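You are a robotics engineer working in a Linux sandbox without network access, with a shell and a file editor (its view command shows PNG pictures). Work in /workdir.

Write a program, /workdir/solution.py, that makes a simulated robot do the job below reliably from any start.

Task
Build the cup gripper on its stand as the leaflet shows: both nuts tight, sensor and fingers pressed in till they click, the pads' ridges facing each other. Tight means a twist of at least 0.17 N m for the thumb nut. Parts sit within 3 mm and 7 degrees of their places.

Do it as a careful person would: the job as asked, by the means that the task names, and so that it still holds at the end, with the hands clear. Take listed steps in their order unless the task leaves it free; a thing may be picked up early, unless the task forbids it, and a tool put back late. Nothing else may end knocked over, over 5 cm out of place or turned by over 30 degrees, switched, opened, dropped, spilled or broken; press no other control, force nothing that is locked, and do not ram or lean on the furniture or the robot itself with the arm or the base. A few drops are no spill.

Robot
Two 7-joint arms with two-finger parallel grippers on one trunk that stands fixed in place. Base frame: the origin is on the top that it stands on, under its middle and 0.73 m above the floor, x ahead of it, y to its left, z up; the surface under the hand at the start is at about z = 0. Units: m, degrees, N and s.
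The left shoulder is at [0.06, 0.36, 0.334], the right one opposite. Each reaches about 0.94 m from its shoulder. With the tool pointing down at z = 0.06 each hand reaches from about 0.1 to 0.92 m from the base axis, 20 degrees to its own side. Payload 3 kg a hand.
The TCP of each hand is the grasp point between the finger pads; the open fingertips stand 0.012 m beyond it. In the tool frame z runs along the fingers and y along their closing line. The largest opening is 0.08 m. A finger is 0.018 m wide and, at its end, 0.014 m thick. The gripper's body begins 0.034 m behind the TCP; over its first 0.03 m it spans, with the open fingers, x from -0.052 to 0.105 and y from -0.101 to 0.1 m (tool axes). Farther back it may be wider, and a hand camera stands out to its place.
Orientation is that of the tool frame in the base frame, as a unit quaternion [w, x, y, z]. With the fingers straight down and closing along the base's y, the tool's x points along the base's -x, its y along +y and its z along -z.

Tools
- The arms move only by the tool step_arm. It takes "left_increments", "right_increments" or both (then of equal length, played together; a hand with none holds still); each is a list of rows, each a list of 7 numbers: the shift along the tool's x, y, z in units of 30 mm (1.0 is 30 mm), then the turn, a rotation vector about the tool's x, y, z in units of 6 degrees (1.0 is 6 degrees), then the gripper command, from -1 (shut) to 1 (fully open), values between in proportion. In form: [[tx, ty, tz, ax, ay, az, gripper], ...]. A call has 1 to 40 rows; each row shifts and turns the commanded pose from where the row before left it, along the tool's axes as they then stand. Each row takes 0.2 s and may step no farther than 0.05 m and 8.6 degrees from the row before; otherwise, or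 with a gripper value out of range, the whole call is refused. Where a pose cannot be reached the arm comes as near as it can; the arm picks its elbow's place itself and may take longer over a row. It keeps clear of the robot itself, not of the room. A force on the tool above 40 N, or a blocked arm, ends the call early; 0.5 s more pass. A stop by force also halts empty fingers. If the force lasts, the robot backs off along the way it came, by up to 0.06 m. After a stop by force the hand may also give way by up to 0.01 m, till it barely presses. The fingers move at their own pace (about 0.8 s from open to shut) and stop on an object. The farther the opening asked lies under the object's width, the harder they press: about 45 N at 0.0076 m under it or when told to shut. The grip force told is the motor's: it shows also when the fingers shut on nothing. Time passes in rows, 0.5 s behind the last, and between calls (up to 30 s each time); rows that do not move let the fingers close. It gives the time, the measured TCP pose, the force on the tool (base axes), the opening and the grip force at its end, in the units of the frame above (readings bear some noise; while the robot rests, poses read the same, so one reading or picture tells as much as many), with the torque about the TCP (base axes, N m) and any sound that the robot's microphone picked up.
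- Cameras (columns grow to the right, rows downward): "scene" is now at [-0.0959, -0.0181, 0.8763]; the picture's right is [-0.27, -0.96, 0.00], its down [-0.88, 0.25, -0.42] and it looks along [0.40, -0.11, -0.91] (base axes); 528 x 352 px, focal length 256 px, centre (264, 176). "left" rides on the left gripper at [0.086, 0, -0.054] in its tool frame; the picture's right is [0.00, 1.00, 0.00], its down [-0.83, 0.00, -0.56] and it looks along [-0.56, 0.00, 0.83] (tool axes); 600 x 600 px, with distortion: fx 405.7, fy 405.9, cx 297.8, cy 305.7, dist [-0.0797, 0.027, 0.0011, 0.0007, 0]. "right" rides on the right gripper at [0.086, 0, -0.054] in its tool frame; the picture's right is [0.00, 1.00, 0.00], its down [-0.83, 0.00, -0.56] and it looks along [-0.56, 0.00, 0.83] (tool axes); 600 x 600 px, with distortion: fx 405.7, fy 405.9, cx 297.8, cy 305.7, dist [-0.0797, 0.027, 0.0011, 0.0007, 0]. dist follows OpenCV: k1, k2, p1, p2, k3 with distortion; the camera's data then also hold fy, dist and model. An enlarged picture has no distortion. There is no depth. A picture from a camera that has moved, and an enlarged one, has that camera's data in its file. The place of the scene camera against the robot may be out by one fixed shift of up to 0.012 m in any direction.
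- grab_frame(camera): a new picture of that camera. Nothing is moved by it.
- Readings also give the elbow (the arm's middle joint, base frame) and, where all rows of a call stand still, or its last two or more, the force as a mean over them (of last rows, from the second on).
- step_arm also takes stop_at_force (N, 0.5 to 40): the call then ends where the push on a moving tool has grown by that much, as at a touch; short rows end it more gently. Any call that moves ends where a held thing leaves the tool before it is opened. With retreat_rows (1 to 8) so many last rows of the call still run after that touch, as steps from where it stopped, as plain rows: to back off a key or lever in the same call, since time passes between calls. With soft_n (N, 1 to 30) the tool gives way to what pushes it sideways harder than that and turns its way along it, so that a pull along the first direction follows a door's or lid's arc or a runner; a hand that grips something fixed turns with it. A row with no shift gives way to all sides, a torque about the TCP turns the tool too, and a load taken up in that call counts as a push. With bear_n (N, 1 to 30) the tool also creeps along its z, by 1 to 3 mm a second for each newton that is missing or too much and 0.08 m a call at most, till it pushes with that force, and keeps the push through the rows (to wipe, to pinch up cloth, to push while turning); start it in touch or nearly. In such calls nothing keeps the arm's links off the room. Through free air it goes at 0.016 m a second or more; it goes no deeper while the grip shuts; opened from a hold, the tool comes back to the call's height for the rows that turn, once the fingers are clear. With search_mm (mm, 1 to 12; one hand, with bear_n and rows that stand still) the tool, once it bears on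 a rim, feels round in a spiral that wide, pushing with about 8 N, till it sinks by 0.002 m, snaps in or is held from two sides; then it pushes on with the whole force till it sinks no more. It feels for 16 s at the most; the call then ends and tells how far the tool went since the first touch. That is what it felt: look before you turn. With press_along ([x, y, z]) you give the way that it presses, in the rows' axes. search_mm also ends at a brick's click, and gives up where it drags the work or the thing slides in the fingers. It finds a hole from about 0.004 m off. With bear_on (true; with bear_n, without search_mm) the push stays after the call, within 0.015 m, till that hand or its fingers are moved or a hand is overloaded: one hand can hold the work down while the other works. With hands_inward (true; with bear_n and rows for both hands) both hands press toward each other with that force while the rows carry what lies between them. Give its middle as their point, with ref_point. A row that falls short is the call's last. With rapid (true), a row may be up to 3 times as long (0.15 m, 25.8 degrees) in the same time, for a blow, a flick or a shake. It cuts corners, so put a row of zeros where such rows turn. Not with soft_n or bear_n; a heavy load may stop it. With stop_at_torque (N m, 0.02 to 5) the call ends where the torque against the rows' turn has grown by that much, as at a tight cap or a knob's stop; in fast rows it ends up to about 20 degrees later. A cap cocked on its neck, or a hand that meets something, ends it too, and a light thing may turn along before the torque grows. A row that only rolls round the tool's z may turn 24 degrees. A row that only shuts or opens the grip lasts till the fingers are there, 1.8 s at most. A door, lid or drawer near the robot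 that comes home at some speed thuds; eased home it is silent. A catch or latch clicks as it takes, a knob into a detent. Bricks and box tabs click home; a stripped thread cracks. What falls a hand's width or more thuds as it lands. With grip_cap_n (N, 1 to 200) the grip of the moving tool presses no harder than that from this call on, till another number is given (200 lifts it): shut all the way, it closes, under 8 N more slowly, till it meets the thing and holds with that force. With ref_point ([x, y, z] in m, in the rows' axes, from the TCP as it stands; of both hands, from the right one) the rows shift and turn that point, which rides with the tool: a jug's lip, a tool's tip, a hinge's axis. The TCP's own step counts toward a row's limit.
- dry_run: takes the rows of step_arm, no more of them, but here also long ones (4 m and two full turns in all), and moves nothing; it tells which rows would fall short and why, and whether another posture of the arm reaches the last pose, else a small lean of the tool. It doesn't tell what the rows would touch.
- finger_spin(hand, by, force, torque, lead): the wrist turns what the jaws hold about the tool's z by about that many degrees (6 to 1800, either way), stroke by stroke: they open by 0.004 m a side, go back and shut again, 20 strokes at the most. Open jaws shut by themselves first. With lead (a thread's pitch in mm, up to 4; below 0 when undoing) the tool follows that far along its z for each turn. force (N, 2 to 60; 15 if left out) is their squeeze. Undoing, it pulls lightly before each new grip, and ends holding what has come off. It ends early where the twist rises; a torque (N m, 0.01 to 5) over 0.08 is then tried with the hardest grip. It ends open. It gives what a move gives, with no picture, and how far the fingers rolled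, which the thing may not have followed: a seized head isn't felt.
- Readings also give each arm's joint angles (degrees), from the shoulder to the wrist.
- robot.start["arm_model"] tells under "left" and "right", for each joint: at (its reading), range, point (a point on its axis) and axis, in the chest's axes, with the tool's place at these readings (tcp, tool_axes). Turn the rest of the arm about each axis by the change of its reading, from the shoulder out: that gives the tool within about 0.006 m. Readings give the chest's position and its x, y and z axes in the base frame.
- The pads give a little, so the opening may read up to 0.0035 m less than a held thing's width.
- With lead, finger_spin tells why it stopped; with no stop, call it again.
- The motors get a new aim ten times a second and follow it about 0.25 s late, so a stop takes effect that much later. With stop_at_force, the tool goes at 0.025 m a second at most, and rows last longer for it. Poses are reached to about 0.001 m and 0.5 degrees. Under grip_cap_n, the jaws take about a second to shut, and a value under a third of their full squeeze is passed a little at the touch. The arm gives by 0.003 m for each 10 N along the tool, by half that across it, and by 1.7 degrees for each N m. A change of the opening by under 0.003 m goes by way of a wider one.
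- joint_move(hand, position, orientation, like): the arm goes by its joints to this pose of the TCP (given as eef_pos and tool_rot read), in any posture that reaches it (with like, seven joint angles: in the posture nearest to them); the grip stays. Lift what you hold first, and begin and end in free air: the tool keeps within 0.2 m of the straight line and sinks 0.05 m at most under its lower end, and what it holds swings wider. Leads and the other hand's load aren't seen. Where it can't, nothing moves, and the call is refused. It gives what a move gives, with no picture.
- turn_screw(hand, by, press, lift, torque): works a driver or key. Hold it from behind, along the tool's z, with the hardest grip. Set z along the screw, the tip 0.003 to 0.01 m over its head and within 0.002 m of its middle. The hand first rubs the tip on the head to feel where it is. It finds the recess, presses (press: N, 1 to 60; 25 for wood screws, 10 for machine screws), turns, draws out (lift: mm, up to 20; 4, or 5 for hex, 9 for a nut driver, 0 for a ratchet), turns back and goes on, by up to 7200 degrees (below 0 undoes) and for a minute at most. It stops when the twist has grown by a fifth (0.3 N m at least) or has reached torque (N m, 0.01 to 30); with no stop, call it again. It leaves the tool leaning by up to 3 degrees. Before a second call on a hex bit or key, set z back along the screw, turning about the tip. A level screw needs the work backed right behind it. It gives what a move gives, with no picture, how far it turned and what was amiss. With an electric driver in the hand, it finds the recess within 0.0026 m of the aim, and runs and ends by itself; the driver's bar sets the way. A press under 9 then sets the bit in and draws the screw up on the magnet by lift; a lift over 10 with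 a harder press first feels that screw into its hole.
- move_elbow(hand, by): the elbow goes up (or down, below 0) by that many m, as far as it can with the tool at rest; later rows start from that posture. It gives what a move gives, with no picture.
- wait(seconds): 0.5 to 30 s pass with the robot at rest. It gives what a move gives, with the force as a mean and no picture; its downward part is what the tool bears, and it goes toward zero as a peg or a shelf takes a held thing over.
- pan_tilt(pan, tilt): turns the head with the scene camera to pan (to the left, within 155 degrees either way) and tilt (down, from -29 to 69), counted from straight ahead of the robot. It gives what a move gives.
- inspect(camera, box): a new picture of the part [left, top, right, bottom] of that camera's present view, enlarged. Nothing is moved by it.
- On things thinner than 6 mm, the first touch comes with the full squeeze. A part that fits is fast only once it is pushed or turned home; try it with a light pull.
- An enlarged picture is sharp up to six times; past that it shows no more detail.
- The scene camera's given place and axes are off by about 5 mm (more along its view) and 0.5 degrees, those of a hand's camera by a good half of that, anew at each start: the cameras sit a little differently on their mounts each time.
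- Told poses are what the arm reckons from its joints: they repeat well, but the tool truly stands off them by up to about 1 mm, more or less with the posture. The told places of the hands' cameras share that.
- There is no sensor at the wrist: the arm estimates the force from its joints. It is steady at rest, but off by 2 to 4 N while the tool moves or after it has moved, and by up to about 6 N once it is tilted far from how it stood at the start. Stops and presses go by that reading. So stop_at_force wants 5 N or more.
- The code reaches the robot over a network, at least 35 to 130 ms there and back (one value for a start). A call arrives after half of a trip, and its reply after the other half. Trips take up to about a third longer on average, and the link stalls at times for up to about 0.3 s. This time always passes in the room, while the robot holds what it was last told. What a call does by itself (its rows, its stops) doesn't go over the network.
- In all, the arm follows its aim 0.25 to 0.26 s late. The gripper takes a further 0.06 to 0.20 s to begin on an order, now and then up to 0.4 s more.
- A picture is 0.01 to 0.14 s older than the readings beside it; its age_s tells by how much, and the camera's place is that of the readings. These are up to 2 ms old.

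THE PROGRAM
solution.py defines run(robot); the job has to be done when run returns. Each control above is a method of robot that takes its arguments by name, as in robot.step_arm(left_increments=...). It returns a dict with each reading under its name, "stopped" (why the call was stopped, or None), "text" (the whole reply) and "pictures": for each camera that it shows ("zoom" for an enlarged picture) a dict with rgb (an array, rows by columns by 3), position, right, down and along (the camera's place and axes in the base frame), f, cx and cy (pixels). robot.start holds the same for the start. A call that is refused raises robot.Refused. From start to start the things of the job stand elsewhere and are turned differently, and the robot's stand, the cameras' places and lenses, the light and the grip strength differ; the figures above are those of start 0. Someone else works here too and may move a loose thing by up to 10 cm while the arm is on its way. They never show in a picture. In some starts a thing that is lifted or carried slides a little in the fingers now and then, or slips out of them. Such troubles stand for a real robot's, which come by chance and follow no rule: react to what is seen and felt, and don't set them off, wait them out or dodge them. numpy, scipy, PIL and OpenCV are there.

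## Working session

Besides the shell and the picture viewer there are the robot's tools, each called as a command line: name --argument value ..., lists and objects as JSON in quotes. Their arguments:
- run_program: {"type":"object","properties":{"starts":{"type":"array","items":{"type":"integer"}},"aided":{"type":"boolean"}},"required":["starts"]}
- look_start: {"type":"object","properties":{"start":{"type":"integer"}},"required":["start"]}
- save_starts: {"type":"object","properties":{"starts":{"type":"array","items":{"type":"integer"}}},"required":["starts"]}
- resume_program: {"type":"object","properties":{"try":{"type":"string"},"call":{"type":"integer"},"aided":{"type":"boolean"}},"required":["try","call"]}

Start 0 reads:
time: 0.0
left_eef_pos: [0.5521, 0.0112, 0.3461]
left_tool_rot: [0.0, 0.0, 1.0, 0.0]
left_contact_force: [0.0, 0.0, 0.0]
left_ft_torque: [0.0, 0.0, 0.0]
left_width: 0.08
left_gripper_force: 0.0
left_joint angles: [31.1, 9.1, 4.6, 104.8, -0.8, 66.2, 35.9]
left_elbow: [0.1689, 0.2869, 0.633]
right_eef_pos: [0.382, -0.4354, 0.3497]
right_tool_rot: [0.001, -0.001, 1.0, 0.0]
right_contact_force: [0.0, 0.0, 0.0]
right_ft_torque: [0.0, 0.0, 0.0]
right_width: 0.08
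right_gripper_force: 0.0
right_joint angles: [-12.8, -40.8, -0.4, 153.3, -0.3, 67.5, -13.0]
right_elbow: [-0.0801, -0.329, 0.627]
chest position: [0.0001, -0.0, 0.334]
chest axes: [[1.0, 0.0004, 0.0], [-0.0004, 1.0, 0.0], [0.0, 0.0, 1.0]]
head pan, tilt: [-15.8, 65.5]
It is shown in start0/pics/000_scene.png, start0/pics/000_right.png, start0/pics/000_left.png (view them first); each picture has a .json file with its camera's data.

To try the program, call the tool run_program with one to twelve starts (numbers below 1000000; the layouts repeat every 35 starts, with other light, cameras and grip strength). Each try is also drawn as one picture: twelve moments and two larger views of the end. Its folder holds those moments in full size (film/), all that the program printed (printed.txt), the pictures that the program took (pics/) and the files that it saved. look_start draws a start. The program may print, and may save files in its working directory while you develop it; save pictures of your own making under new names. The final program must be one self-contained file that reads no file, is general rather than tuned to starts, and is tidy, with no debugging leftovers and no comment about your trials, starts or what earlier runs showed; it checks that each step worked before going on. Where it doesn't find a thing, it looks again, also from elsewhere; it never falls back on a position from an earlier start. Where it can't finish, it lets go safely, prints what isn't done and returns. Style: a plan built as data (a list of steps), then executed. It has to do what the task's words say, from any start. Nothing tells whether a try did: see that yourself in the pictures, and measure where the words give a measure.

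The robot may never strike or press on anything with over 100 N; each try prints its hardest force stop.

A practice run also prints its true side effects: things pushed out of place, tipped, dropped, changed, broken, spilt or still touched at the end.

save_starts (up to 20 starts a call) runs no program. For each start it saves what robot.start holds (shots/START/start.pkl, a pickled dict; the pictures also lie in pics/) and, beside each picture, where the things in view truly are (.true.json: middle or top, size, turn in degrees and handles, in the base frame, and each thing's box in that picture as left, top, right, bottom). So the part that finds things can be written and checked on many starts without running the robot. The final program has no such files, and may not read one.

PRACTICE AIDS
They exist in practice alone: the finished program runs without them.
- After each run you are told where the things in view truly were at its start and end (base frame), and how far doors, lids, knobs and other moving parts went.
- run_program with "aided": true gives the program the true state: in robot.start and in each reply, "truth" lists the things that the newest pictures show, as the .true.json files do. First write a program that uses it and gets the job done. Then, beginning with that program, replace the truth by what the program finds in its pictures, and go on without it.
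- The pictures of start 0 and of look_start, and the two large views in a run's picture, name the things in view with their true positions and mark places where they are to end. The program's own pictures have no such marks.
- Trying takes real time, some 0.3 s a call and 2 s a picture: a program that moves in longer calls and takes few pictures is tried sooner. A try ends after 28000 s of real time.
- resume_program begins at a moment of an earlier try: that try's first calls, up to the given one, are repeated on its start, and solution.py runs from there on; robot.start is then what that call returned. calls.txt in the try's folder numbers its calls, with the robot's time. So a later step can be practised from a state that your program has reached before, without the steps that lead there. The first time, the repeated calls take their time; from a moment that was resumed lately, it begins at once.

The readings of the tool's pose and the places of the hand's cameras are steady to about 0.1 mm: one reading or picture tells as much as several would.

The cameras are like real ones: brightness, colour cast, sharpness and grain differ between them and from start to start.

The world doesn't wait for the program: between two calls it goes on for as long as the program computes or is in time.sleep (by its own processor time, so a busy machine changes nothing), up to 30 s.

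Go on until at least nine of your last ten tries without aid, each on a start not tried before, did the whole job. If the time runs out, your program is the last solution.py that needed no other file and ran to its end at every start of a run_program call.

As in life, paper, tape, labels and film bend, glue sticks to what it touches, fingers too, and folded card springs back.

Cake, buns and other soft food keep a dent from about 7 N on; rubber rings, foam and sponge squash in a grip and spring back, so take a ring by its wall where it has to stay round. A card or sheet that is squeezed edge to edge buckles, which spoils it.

```bash
cd /workdir; ls -laR . | head -100; nproc; free -g; python3 -c "import cv2, numpy, scipy; print(cv2.__version__, numpy.__version__, scipy.__version__)"
```

```text
.:
total 16
drwxr-xr-x  4 agent agent 4096 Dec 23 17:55 .
drwxr-xr-x 22 root  root  4096 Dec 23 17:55 ..
drwxr-xr-x  2 agent agent 4096 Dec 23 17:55 pics
drwxr-xr-x  3 agent agent 4096 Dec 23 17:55 start0

./pics:
total 8
drwxr-xr-x 2 agent agent 4096 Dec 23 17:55 .
drwxr-xr-x 4 agent agent 4096 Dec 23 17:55 ..

./start0:
total 12
drwxr-xr-x 3 agent agent 4096 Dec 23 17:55 .
drwxr-xr-x 4 agent agent 4096 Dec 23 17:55 ..
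drwxr-xr-x 2 agent agent 4096 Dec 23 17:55 pics

./start0/pics:
total 1248
drwxr-xr-x 2 agent agent   4096 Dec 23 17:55 .
drwxr-xr-x 3 agent agent   4096 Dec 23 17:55 ..
-rw-r--r-- 1 agent agent    269 Jan  1  1970 000_left.json
-rw-r--r-- 1 agent agent 502506 Jan  1  1970 000_left.png
-rw-r--r-- 1 agent agent    273 Jan  1  1970 000_right.json
-rw-r--r-- 1 agent agent 426395 Jan  1  1970 000_right.png
-rw-r--r-- 1 agent agent    200 Jan  1  1970 000_scene.json
-rw-r--r-- 1 agent agent 319842 Jan  1  1970 000_scene.png
2
               total        used        free      shared  buff/cache   available
Mem:               3           0           3           0           0           3
Swap:              0           0           0
4.12.0 2.3.5 1.16.1
```

View /workdir/start0/pics/000_scene.png

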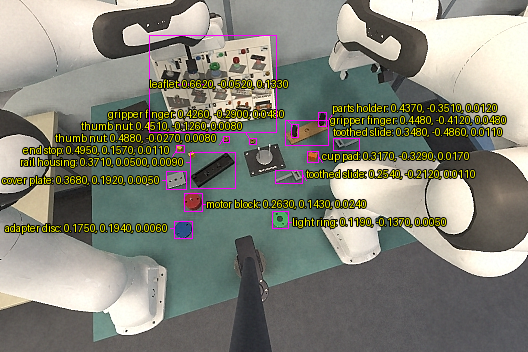

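View /workdir/start0/pics/000_right.png

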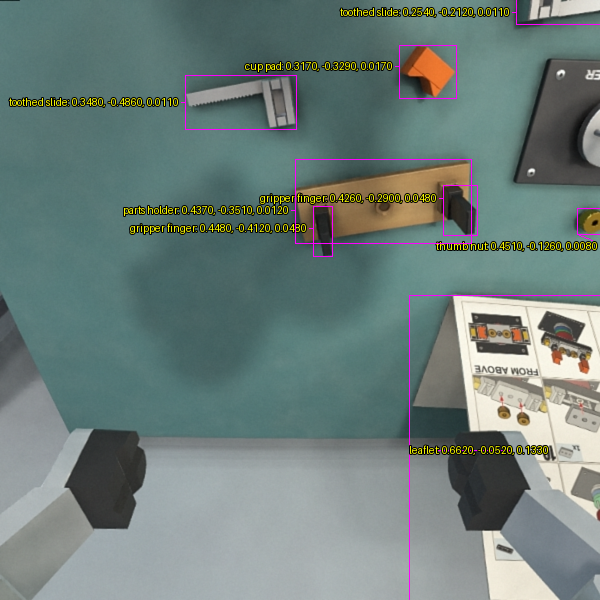

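View /workdir/start0/pics/000_left.png

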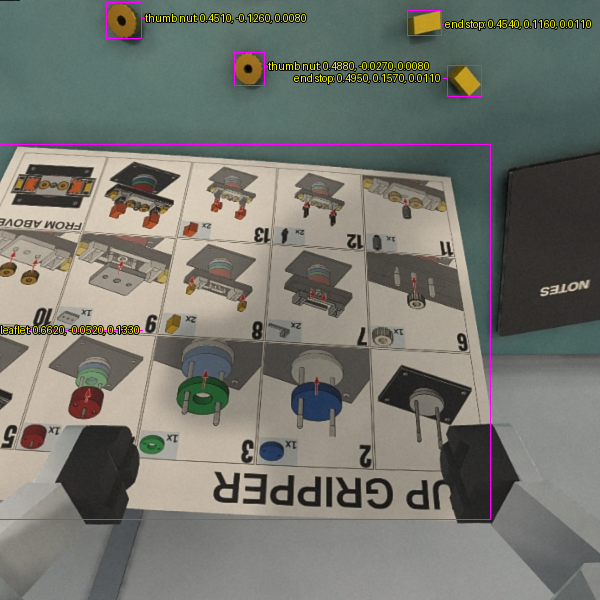

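save_starts --starts '[0,1,2,3,4,5,6,7,8,9,10,11,12,13,14,15,16,17,18,19]'

```text
shots/0: start.pkl, pics/000_scene.true.json, pics/000_right.true.json, pics/000_left.true.json
shots/1: start.pkl, pics/000_scene.true.json, pics/000_right.true.json, pics/000_left.true.json
shots/2: start.pkl, pics/000_scene.true.json, pics/000_right.true.json, pics/000_left.true.json
shots/3: start.pkl, pics/000_scene.true.json, pics/000_right.true.json, pics/000_left.true.json
shots/4: start.pkl, pics/000_scene.true.json, pics/000_right.true.json, pics/000_left.true.json
shots/5: start.pkl, pics/000_scene.true.json, pics/000_right.true.json, pics/000_left.true.json
shots/6: start.pkl, pics/000_scene.true.json, pics/000_right.true.json, pics/000_left.true.json
shots/7: start.pkl, pics/000_scene.true.json, pics/000_right.true.json, pics/000_left.true.json
shots/8: start.pkl, pics/000_scene.true.json, pics/000_right.true.json, pics/000_left.true.json
shots/9: start.pkl, pics/000_scene.true.json, pics/000_right.true.json, pics/000_left.true.json
shots/10: start.pkl, pics/000_scene.true.json, pics/000_right.true.json, pics/000_left.true.json
shots/11: start.pkl, pics/000_scene.true.json, pics/000_right.true.json, pics/000_left.true.json
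shots/12: start.pkl, pics/000_scene.true.json, pics/000_right.true.json, pics/000_left.true.json
shots/13: start.pkl, pics/000_scene.true.json, pics/000_right.true.json, pics/000_left.true.json
shots/14: start.pkl, pics/000_scene.true.json, pics/000_right.true.json, pics/000_left.true.json
shots/15: start.pkl, pics/000_scene.true.json, pics/000_right.true.json, pics/000_left.true.json
shots/16: start.pkl, pics/000_scene.true.json, pics/000_right.true.json, pics/000_left.true.json
shots/17: start.pkl, pics/000_scene.true.json, pics/000_right.true.json, pics/000_left.true.json
shots/18: start.pkl, pics/000_scene.true.json, pics/000_right.true.json, pics/000_left.true.json
shots/19: start.pkl, pics/000_scene.true.json, pics/000_right.true.json, pics/000_left.true.json
```

```bash
cd /workdir; cat start0/pics/*.json; ls -R shots | head -40
```

```text
{"position": [0.4669, 0.0107, 0.401], "right": [-0.0012, 1.0, 0.0003], "down": [0.827, 0.0008, 0.5622], "along": [0.5622, 0.0008, -0.827], "f": 405.7, "cx": 297.8, "cy": 305.7, "fy": 405.9, "dist": [-0.0797, 0.027, 0.0011, 0.0007, 0], "model": "radial", "age_s": 0.032}{"position": [0.2954, -0.4358, 0.4043], "right": [-0.0017, 1.0, -0.0003], "down": [0.8261, 0.0015, 0.5636], "along": [0.5636, 0.0007, -0.8261], "f": 405.7, "cx": 297.8, "cy": 305.7, "fy": 405.9, "dist": [-0.0797, 0.027, 0.0011, 0.0007, 0], "model": "radial", "age_s": 0.03}{"position": [-0.0959, -0.0181, 0.8763], "right": [-0.2723, -0.9622, 0.0], "down": [-0.8754, 0.2477, -0.4151], "along": [0.3994, -0.113, -0.9098], "f": 256.1, "cx": 264.0, "cy": 176.0, "age_s": 0.032}shots:
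0
1
10
11
12
13
14
15
16
17
18
19
2
3
4
5
6
7
8
9

shots/0:
pics
start.pkl

shots/0/pics:
000_left.json
000_left.png
000_left.true.json
000_right.json
000_right.png
000_right.true.json
000_scene.json
000_scene.png
000_scene.true.json

shots/1:
pics
start.pkl
```

```bash
cd /workdir; cat shots/0/pics/000_scene.true.json; echo; python3 -c "
import pickle
d=pickle.load(open('shots/0/start.pkl','rb'))
for k,v in d.items():
    if k=='pictures':
        for c,p in v.items(): print(c,{a:(b if a!='rgb' else b.shape) for a,b in p.items()})
    else: print(k,repr(v))
"
```

```text
{"time_s": 0.0, "things": [{"name": "adapter disc", "centre": [0.175, 0.194, 0.006], "size": [0.058, 0.058, 0.012], "yaw": 123.0, "tilt": 0, "foot_top_z": [0.0, 0.012], "box": [174, 221, 192, 238]}, {"name": "light ring", "centre": [0.119, -0.137, 0.005], "size": [0.058, 0.058, 0.01], "yaw": -163.0, "tilt": 0, "foot_top_z": [0.0, 0.01], "box": [272, 211, 288, 228]}, {"name": "motor block", "centre": [0.263, 0.143, 0.024], "size": [0.058, 0.058, 0.048], "yaw": -89.0, "tilt": 0, "foot_top_z": [0.0, 0.048], "box": [184, 193, 202, 211]}, {"name": "rail housing", "centre": [0.371, 0.05, 0.009], "size": [0.166, 0.052, 0.019], "yaw": -68.0, "tilt": 0, "foot_top_z": [0.0, 0.019], "box": [190, 152, 235, 188]}, {"name": "cover plate", "centre": [0.368, 0.192, 0.005], "size": [0.064, 0.052, 0.01], "yaw": -87.0, "tilt": 0, "foot_top_z": [0.0, 0.01], "box": [166, 171, 186, 189]}, {"name": "toothed slide", "centre": [0.348, -0.486, 0.011], "size": [0.092, 0.038, 0.022], "yaw": 99.0, "tilt": 0, "foot_top_z": [0.0, 0.022], "box": [333, 138, 359, 150]}, {"name": "end stop", "centre": [0.454, 0.116, 0.011], "size": [0.012, 0.02, 0.022], "yaw": -168.0, "tilt": 0, "foot_top_z": [0.0, 0.022]}, {"name": "toothed slide", "centre":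 [0.254, -0.212, 0.011], "size": [0.092, 0.038, 0.022], "yaw": -82.0, "tilt": 0, "foot_top_z": [0.0, 0.022], "box": [275, 170, 302, 183]}, {"name": "end stop", "centre": [0.495, 0.157, 0.011], "size": [0.012, 0.02, 0.022], "yaw": -41.0, "tilt": 0, "foot_top_z": [0.0, 0.022], "box": [176, 145, 184, 152]}, {"name": "cup pad", "centre": [0.317, -0.329, 0.017], "size": [0.024, 0.031, 0.034], "yaw": 147.0, "tilt": 0, "foot_top_z": [0.0, 0.034], "box": [307, 151, 318, 162]}, {"name": "thumb nut", "centre": [0.451, -0.126, 0.008], "size": [0.023, 0.022, 0.016], "yaw": 8.0, "tilt": 0, "foot_top_z": [0.0, 0.016], "box": [249, 138, 256, 144]}, {"name": "gripper finger", "centre": [0.426, -0.29, 0.048], "size": [0.014, 0.028, 0.072], "yaw": -80.0, "tilt": 0, "foot_top_z": [0.012, 0.084], "box": [291, 124, 298, 137]}, {"name": "thumb nut", "centre": [0.488, -0.027, 0.008], "size": [0.023, 0.022, 0.016], "yaw": -160.0, "tilt": 0, "foot_top_z": [0.0, 0.016], "box": [223, 136, 229, 142]}, {"name": "gripper finger", "centre": [0.448, -0.412, 0.048], "size": [0.014, 0.028, 0.072], "yaw": -80.0, "tilt": 0, "foot_top_z": [0.012, 0.084], "box": [318, 112, 326, 126]}, {"name": "leaflet", "centre": [0.662, -0.052, 0.133], "size": [0.42, 0.193, 0.265], "yaw": -95.0, "tilt": 0, "foot_top_z": [0.0, 0.265], "box": [149, 35, 276, 132]}, {"name": "parts holder", "centre": [0.437, -0.351, 0.012], "size": [0.17, 0.056, 0.024], "yaw": -80.0, "tilt": 0, "foot_top_z": [0.0, 0.024], "box": [285, 120, 328, 145]}]}
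stopped None
text 'time: 0.0\nleft_eef_pos: [0.5521, 0.0112, 0.3461]\nleft_tool_rot: [0.0, 0.0, 1.0, 0.0]\nleft_contact_force: [0.0, 0.0, 0.0]\nleft_ft_torque: [0.0, 0.0, 0.0]\nleft_width: 0.08\nleft_gripper_force: 0.0\nleft_joint angles: [31.1, 9.1, 4.6, 104.8, -0.8, 66.2, 35.9]\nleft_elbow: [0.1689, 0.2869, 0.633]\nright_eef_pos: [0.382, -0.4354, 0.3497]\nright_tool_rot: [0.001, -0.001, 1.0, 0.0]\nright_contact_force: [0.0, 0.0, 0.0]\nright_ft_torque: [0.0, 0.0, 0.0]\nright_width: 0.08\nright_gripper_force: 0.0\nright_joint angles: [-12.8, -40.8, -0.4, 153.3, -0.3, 67.5, -13.0]\nright_elbow: [-0.0801, -0.329, 0.627]\nchest position: [0.0001, -0.0, 0.334]\nchest axes: [[1.0, 0.0004, 0.0], [-0.0004, 1.0, 0.0], [0.0, 0.0, 1.0]]\nhead pan, tilt: [-15.8, 65.5]'
time 0.0
left_eef_pos [0.5521, 0.0112, 0.3461]
left_tool_rot [0.0, 0.0, 1.0, 0.0]
left_contact_force [0.0, 0.0, 0.0]
left_ft_torque [0.0, 0.0, 0.0]
left_width 0.08
left_gripper_force 0.0
left_joint angles [31.1, 9.1, 4.6, 104.8, -0.8, 66.2, 35.9]
left_elbow [0.1689, 0.2869, 0.633]
right_eef_pos [0.382, -0.4354, 0.3497]
right_tool_rot [0.001, -0.001, 1.0, 0.0]
right_contact_force [0.0, 0.0, 0.0]
right_ft_torque [0.0, 0.0, 0.0]
right_width 0.08
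right_gripper_force 0.0
right_joint angles [-12.8, -40.8, -0.4, 153.3, -0.3, 67.5, -13.0]
right_elbow [-0.0801, -0.329, 0.627]
chest position [0.0001, -0.0, 0.334]
chest axes [[1.0, 0.0004, 0.0], [-0.0004, 1.0, 0.0], [0.0, 0.0, 1.0]]
head pan, tilt [-15.8, 65.5]
scene {'position': array([-0.0959, -0.0181,  0.8763]), 'right': array([-0.2723, -0.9622,  0.    ]), 'down': array([-0.8754,  0.2477, -0.4151]), 'along': array([ 0.3994, -0.113 , -0.9098]), 'f': 256.1, 'cx': 264.0, 'cy': 176.0, 'age_s': 0.032, 'rgb': (352, 528, 3)}
right {'position': array([ 0.2954, -0.4358,  0.4043]), 'right': array([-1.7e-03,  1.0e+00, -3.0e-04]), 'down': array([0.8261, 0.0015, 0.5636]), 'along': array([ 5.636e-01,  7.000e-04, -8.261e-01]), 'f': 405.7, 'cx': 297.8, 'cy': 305.7, 'fy': 405.9, 'dist': array([-0.0797,  0.027 ,  0.0011,  0.0007,  0.    ]), 'model': 'radial', 'age_s': 0.03, 'rgb': (600, 600, 3)}
left {'position': array([0.4669, 0.0107, 0.401 ]), 'right': array([-1.2e-03,  1.0e+00,  3.0e-04]), 'down': array([8.270e-01, 8.000e-04, 5.622e-01]), 'along': array([ 5.622e-01,  8.000e-04, -8.270e-01]), 'f': 405.7, 'cx': 297.8, 'cy': 305.7, 'fy': 405.9, 'dist': array([-0.0797,  0.027 ,  0.0011,  0.0007,  0.    ]), 'model': 'radial', 'age_s': 0.032, 'rgb': (600, 600, 3)}
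arm_model {'left': {'at': [31.05, 9.06, 4.58, 104.84, -0.79, 66.17, 35.89], 'range': [[-164.0, 164.0], [-99.0, 99.0], [-164.0, 164.0], [6.0, 174.0], [-164.0, 164.0], [-33.0, 179.0], [-209.0, 119.0]], 'point': [[0.06, 0.36, 0.0], [0.06, 0.36, 0.0], [0.1026, 0.3343, 0.3121], [0.1688, 0.2868, 0.2991], [0.481, 0.0623, 0.2192], [0.481, 0.0623, 0.2192], [0.5522, 0.0107, 0.1121]], 'axis': [[0.0, 0.0, -1.0], [0.5158, 0.8567, 0.0], [-0.1349, 0.0812, -0.9875], [0.5817, 0.8133, -0.0126], [-0.7408, 0.5361, 0.4046], [0.5862, 0.8101, 0.0], [0.0006, -0.0004, 1.0]], 'slides': [False, False, False, False, False, False, False], 'tcp': [0.5522, 0.0108, 0.0121], 'tool_axes': [[-1.0, 0.0, 0.0006], [0.0, 1.0, 0.0004], [-0.0006, 0.0004, -1.0]]}, 'right': {'at': [-12.81, -40.81, -0.38, 153.27, -0.26, 67.48, -13.04], 'range': [[-164.0, 164.0], [-99.0, 99.0], [-164.0, 164.0], [6.0, 174.0], [-164.0, 164.0], [-33.0, 179.0], [-209.0, 119.0]], 'point': [[0.06, -0.36, 0.0], [0.06, -0.36, 0.0], [-0.1414, -0.3142, 0.2392], [-0.0806, -0.3286, 0.2931], [0.2958, -0.4158, 0.2226], [0.2958, -0.4158, 0.2226], [0.3816, -0.4356, 0.1157]], 'axis': [[0.0, 0.0, 1.0], [0.2217, 0.9751, 0.0], [-0.6373, 0.1449, 0.7569], [0.2266, 0.974, 0.0043], [0.9005, -0.2078, -0.3821], [0.2249, 0.9744, 0.0002], [0.001, 0.0, -1.0]], 'slides': [False, False, False, False, False, False, False], 'tcp': [0.3817, -0.4356, 0.0157], 'tool_axes': [[-1.0, -0.0007, -0.001], [-0.0007, 1.0, 0.0], [0.001, 0.0, -1.0]]}}
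```

save_starts --starts '[20,21,22,23,24,25,26,27,28,29,30,31,32,33,34]'

```text
shots/20: start.pkl, pics/000_scene.true.json, pics/000_right.true.json, pics/000_left.true.json
shots/21: start.pkl, pics/000_scene.true.json, pics/000_right.true.json, pics/000_left.true.json
shots/22: start.pkl, pics/000_scene.true.json, pics/000_right.true.json, pics/000_left.true.json
shots/23: start.pkl, pics/000_scene.true.json, pics/000_right.true.json, pics/000_left.true.json
shots/24: start.pkl, pics/000_scene.true.json, pics/000_right.true.json, pics/000_left.true.json
shots/25: start.pkl, pics/000_scene.true.json, pics/000_right.true.json, pics/000_left.true.json
shots/26: start.pkl, pics/000_scene.true.json, pics/000_right.true.json, pics/000_left.true.json
shots/27: start.pkl, pics/000_scene.true.json, pics/000_right.true.json, pics/000_left.true.json
shots/28: start.pkl, pics/000_scene.true.json, pics/000_right.true.json, pics/000_left.true.json
shots/29: start.pkl, pics/000_scene.true.json, pics/000_right.true.json, pics/000_left.true.json
shots/30: start.pkl, pics/000_scene.true.json, pics/000_right.true.json, pics/000_left.true.json
shots/31: start.pkl, pics/000_scene.true.json, pics/000_right.true.json, pics/000_left.true.json
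shots/32: start.pkl, pics/000_scene.true.json, pics/000_right.true.json, pics/000_left.true.json
shots/33: start.pkl, pics/000_scene.true.json, pics/000_right.true.json, pics/000_left.true.json
shots/34: start.pkl, pics/000_scene.true.json, pics/000_right.true.json, pics/000_left.true.json
```

```bash
cd /workdir; cat > solution.py <<'EOF'
import numpy as np, cv2
def run(robot):
    print([m for m in dir(robot) if not m.startswith('_')])
    print(robot.start.keys())
    if 'truth' in robot.start:
        print(robot.start['truth'])
    r = robot.inspect(camera='scene', box=[140, 25, 290, 135])
    print(r.keys()); print(r['text'])
    print({k:(v if k!='rgb' else v.shape) for k,v in r['pictures']['zoom'].items()})
    r = robot.inspect(camera='scene', box=[150, 100, 370, 250])
    for y in (140, 240, 340):
        for x in (0, 120, 240, 360):
            r = robot.inspect(camera='left', box=[x, y, x+140, y+140])
    print({k:(v if k!='rgb' else v.shape) for k,v in r['pictures']['zoom'].items()})
EOF
```

```text
(no output)
```

run_program --starts '[0]' --aided true

```text
start 0: the program ran to its end; ended at 1 s after 14 calls; force stops 0; side effects: none; picture: runs/003_start0/film.png
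truly, at the start (base frame, m): adapter disc middle [0.175, 0.194, 0.006], turned 123.0 degrees; light ring middle [0.119, -0.137, 0.005], turned -163.0 degrees; motor block middle [0.263, 0.143, 0.024], turned -89.0 degrees; rail housing middle [0.371, 0.05, 0.009], turned -68.0 degrees; cover plate middle [0.368, 0.192, 0.005], turned -87.0 degrees; toothed slide middle [0.348, -0.486, 0.011], turned 99.0 degrees; end stop middle [0.454, 0.116, 0.011], turned -168.0 degrees; toothed slide middle [0.254, -0.212, 0.011], turned -82.0 degrees; end stop middle [0.495, 0.157, 0.011], turned -41.0 degrees; cup pad middle [0.317, -0.329, 0.017], turned 147.0 degrees; thumb nut middle [0.451, -0.126, 0.008], turned 8.0 degrees; gripper finger middle [0.426, -0.29, 0.048], turned -80.0 degrees; thumb nut middle [0.488, -0.027, 0.008], turned -160.0 degrees; gripper finger middle [0.448, -0.412, 0.048], turned -80.0 degrees; leaflet middle [0.662, -0.052, 0.133], turned -95.0 degrees; parts holder middle [0.437, -0.351, 0.012], turned -80.0 degrees
truly, at the end (base frame, m): adapter disc middle [0.175, 0.194, 0.006], turned 123.0 degrees; light ring middle [0.119, -0.137, 0.005], turned -163.0 degrees; motor block middle [0.263, 0.143, 0.024], turned -89.0 degrees; rail housing middle [0.371, 0.05, 0.009], turned -68.0 degrees; cover plate middle [0.368, 0.192, 0.005], turned -87.0 degrees; toothed slide middle [0.348, -0.486, 0.011], turned 99.0 degrees; end stop middle [0.454, 0.116, 0.011], turned -168.0 degrees; toothed slide middle [0.254, -0.212, 0.011], turned -82.0 degrees; end stop middle [0.495, 0.157, 0.011], turned -41.0 degrees; cup pad middle [0.317, -0.329, 0.017], turned 147.0 degrees; thumb nut middle [0.451, -0.126, 0.008], turned 8.0 degrees; gripper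 finger middle [0.426, -0.29, 0.048], turned -80.0 degrees; thumb nut middle [0.488, -0.027, 0.008], turned -160.0 degrees; gripper finger middle [0.448, -0.412, 0.048], turned -80.0 degrees; leaflet middle [0.662, -0.052, 0.133], turned -95.0 degrees; parts holder middle [0.437, -0.351, 0.012], turned -80.0 degrees
 'centre': [0.371, 0.05, 0.009], 'size': [0.166, 0.052, 0.019], 'yaw': -68.0, 'tilt': 0, 'foot_top_z': [0.0, 0.019]}, {'name': 'cover plate', 'centre': [0.368, 0.192, 0.005], 'size': [0.064, 0.052, 0.01], 'yaw': -87.0, 'tilt': 0, 'foot_top_z': [0.0, 0.01]}, {'name': 'toothed slide', 'centre': [0.348, -0.486, 0.011], 'size': [0.092, 0.038, 0.022], 'yaw': 99.0, 'tilt': 0, 'foot_top_z': [0.0, 0.022]}, {'name': 'end stop', 'centre': [0.454, 0.116, 0.011], 'size': [0.012, 0.02, 0.022], 'yaw': -168.0, 'tilt': 0, 'foot_top_z': [0.0, 0.022]}, {'name': 'toothed slide', 'centre': [0.254, -0.212, 0.011], 'size': [0.092, 0.038, 0.022], 'yaw': -82.0, 'tilt': 0, 'foot_top_z': [0.0, 0.022]}, {'name': 'end stop', 'centre': [0.495, 0.157, 0.011], 'size': [0.012, 0.02, 0.022], 'yaw': -41.0, 'tilt': 0, 'foot_top_z': [0.0, 0.022]}, {'name': 'cup pad', 'centre': [0.317, -0.329, 0.017], 'size': [0.024, 0.031, 0.034], 'yaw': 147.0, 'tilt': 0, 'foot_top_z': [0.0, 0.034]}, {'name': 'thumb nut', 'centre': [0.451, -0.126, 0.008], 'size': [0.023, 0.022, 0.016], 'yaw': 8.0, 'tilt': 0, 'foot_top_z': [0.0, 0.016]}, {'name': 'gripper finger', 'centre': [0.426, -0.29, 0.048], 'size': [0.014, 0.028, 0.072], 'yaw': -80.0, 'tilt': 0, 'foot_top_z': [0.012, 0.084]}, {'name': 'thumb nut', 'centre': [0.488, -0.027, 0.008], 'size': [0.023, 0.022, 0.016], 'yaw': -160.0, 'tilt': 0, 'foot_top_z': [0.0, 0.016]}, {'name': 'gripper finger', 'centre': [0.448, -0.412, 0.048], 'size': [0.014, 0.028, 0.072],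 'yaw': -80.0, 'tilt': 0, 'foot_top_z': [0.012, 0.084]}, {'name': 'leaflet', 'centre': [0.662, -0.052, 0.133], 'size': [0.42, 0.193, 0.265], 'yaw': -95.0, 'tilt': 0, 'foot_top_z': [0.0, 0.265]}, {'name': 'parts holder', 'centre': [0.437, -0.351, 0.012], 'size': [0.17, 0.056, 0.024], 'yaw': -80.0, 'tilt': 0, 'foot_top_z': [0.0, 0.024]}]
dict_keys(['stopped', 'text', '3.20 times; it has an f, cx and cy of its own', 'truth', 'pictures'])
3.20 times; it has an f, cx and cy of its own
{'position': array([-0.096 , -0.0181,  0.8763]), 'right': array([-0.2726, -0.9621,  0.    ]), 'down': array([-0.8753,  0.248 , -0.4151]), 'along': array([ 0.3994, -0.1132, -0.9098]), 'f': 819.5, 'cx': 420.8, 'cy': 483.2, 'age_s': 0.035, 'rgb': (352, 528, 3)}
{'position': array([0.4669, 0.0105, 0.401 ]), 'right': array([-8.e-04,  1.e+00,  3.e-04]), 'down': array([8.270e-01, 5.000e-04, 5.622e-01]), 'along': array([ 5.622e-01,  6.000e-04, -8.270e-01]), 'f': 1668.7, 'cx': -256.3, 'cy': -139.4, 'age_s': 0.021, 'rgb': (600, 600, 3)}
```

```bash
cd /workdir; ls -R runs/003_start0; cat runs/003_start0/printed.txt | cut -c1-600; cat runs/003_start0/calls.txt
```

```text
runs/003_start0:
calls.txt
film
film.png
pics
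printed.txt
solution.py

runs/003_start0/film:
00_0s.png
01_0s.png
02_0s.png
03_0s.png
04_0s.png
05_0s.png
06_1s.png
07_1s.png
08_1s.png
09_1s.png
10_1s.png
11_1s.png

runs/003_start0/pics:
000_left.json
000_left.png
000_right.json
000_right.png
000_scene.json
000_scene.png
001_zoom.json
001_zoom.png
002_zoom.json
002_zoom.png
003_zoom.json
003_zoom.png
004_zoom.json
004_zoom.png
005_zoom.json
005_zoom.png
006_zoom.json
006_zoom.png
007_zoom.json
007_zoom.png
008_zoom.json
008_zoom.png
009_zoom.json
009_zoom.png
010_zoom.json
010_zoom.png
011_zoom.json
011_zoom.png
012_zoom.json
012_zoom.png
013_zoom.json
013_zoom.png
014_zoom.json
014_zoom.png
['Refused', 'start']
dict_keys(['stopped', 'text', 'time', 'left_eef_pos', 'left_tool_rot', 'left_contact_force', 'left_ft_torque', 'left_width', 'left_gripper_force', 'left_joint angles', 'left_elbow', 'right_eef_pos', 'right_tool_rot', 'right_contact_force', 'right_ft_torque', 'right_width', 'right_gripper_force', 'right_joint angles', 'right_elbow', 'chest position', 'chest axes', 'head pan, tilt', 'truth', 'pictures', 'arm_model'])
[{'name': 'adapter disc', 'centre': [0.175, 0.194, 0.006], 'size': [0.058, 0.058, 0.012], 'yaw': 123.0, 'tilt': 0, 'foot_top_z': [0.0, 0.012]}, {'name': 'light ring', 'centre': [0.119, -0.137, 0.005], 'size': [0.058, 0.058, 0.01], 'yaw': -163.0, 'tilt': 0, 'foot_top_z': [0.0, 0.01]}, {'name': 'motor block', 'centre': [0.263, 0.143, 0.024], 'size': [0.058, 0.058, 0.048], 'yaw': -89.0, 'tilt': 0, 'foot_top_z': [0.0, 0.048]}, {'name': 'rail housing', 'centre': [0.371, 0.05, 0.009], 'size': [0.166, 0.052, 0.019], 'yaw': -68.0, 'tilt': 0, 'foot_top_z': [0.0, 0.019]}, {'name': 'cover plate', 'centre
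dict_keys(['stopped', 'text', '3.20 times; it has an f, cx and cy of its own', 'truth', 'pictures'])
3.20 times; it has an f, cx and cy of its own
{'position': array([-0.096 , -0.0181,  0.8763]), 'right': array([-0.2726, -0.9621,  0.    ]), 'down': array([-0.8753,  0.248 , -0.4151]), 'along': array([ 0.3994, -0.1132, -0.9098]), 'f': 819.5, 'cx': 420.8, 'cy': 483.2, 'age_s': 0.035, 'rgb': (352, 528, 3)}
{'position': array([0.4669, 0.0105, 0.401 ]), 'right': array([-8.e-04,  1.e+00,  3.e-04]), 'down': array([8.270e-01, 5.000e-04, 5.622e-01]), 'along': array([ 5.622e-01,  6.000e-04, -8.270e-01]), 'f': 1668.7, 'cx': -256.3, 'cy': -139.4, 'age_s': 0.021, 'rgb': (600, 600, 3)}
1 0.1 s inspect
2 0.1 s inspect
3 0.2 s inspect
4 0.2 s inspect
5 0.3 s inspect
6 0.3 s inspect
7 0.4 s inspect
8 0.5 s inspect
9 0.5 s inspect
10 0.6 s inspect
11 0.6 s inspect
12 0.7 s inspect
13 0.7 s inspect
14 0.8 s inspect
```

View /workdir/runs/003_start0/film.png

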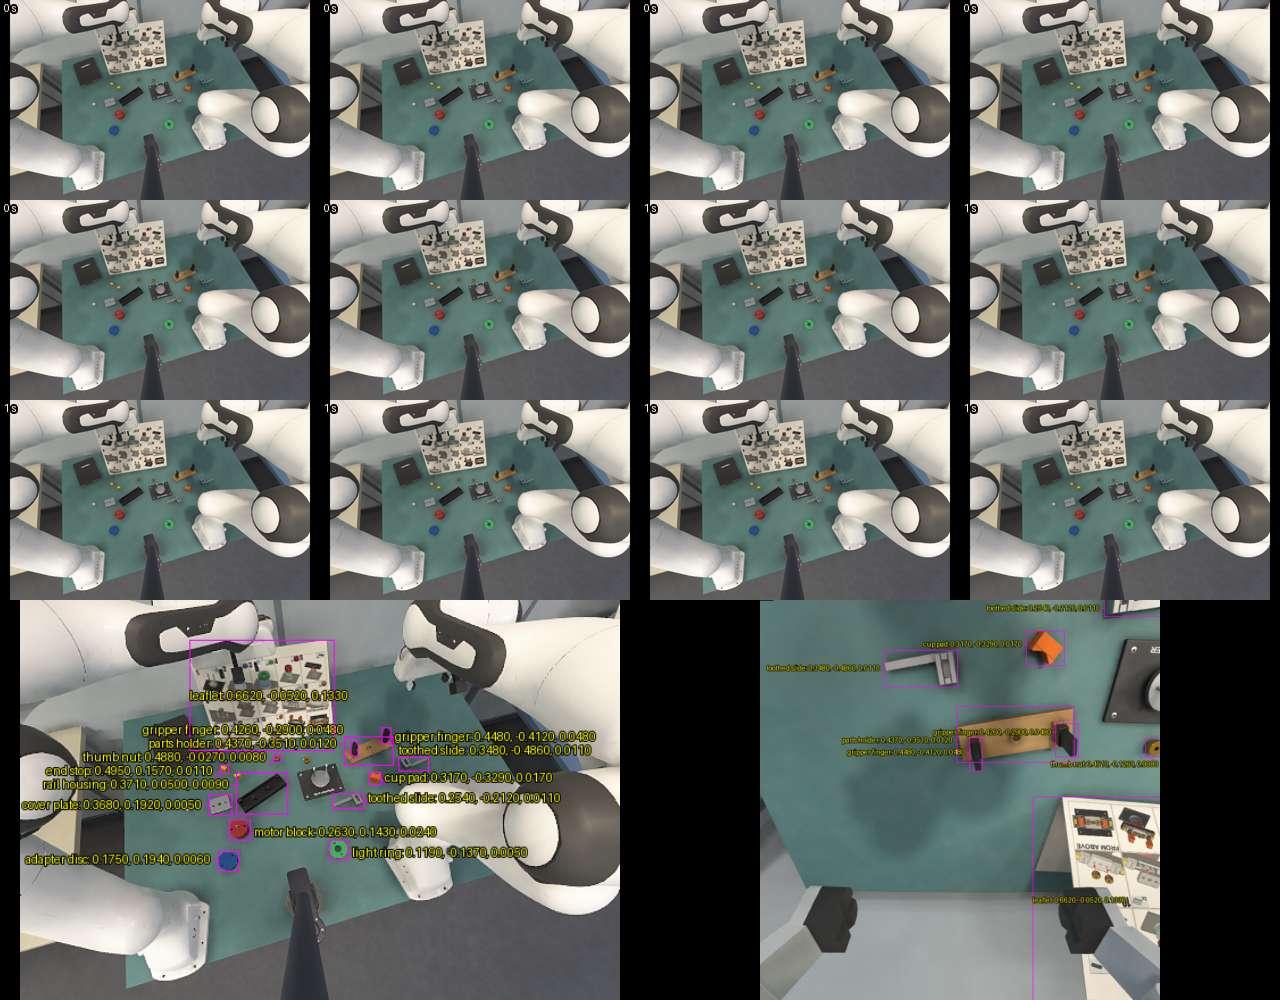

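```bash
cd /workdir; mkdir -p v; python3 -c "
import cv2, numpy as np
d='runs/003_start0/pics/'
ims=[cv2.imread(d+'%03d_zoom.png'%i) for i in range(1,15)]
cv2.imwrite('v/a.png', np.vstack([cv2.resize(i,None,fx=2,fy=2,interpolation=cv2.INTER_CUBIC) for i in ims[:2]]))
rows=[np.hstack(ims[2+4*r:6+4*r]) for r in range(3)]
m=np.vstack(rows)[::-1,::-1]
cv2.imwrite('v/b.png',cv2.resize(m,None,fx=0.75,fy=0.75,interpolation=cv2.INTER_AREA))
"
```

```text
(no output)
```

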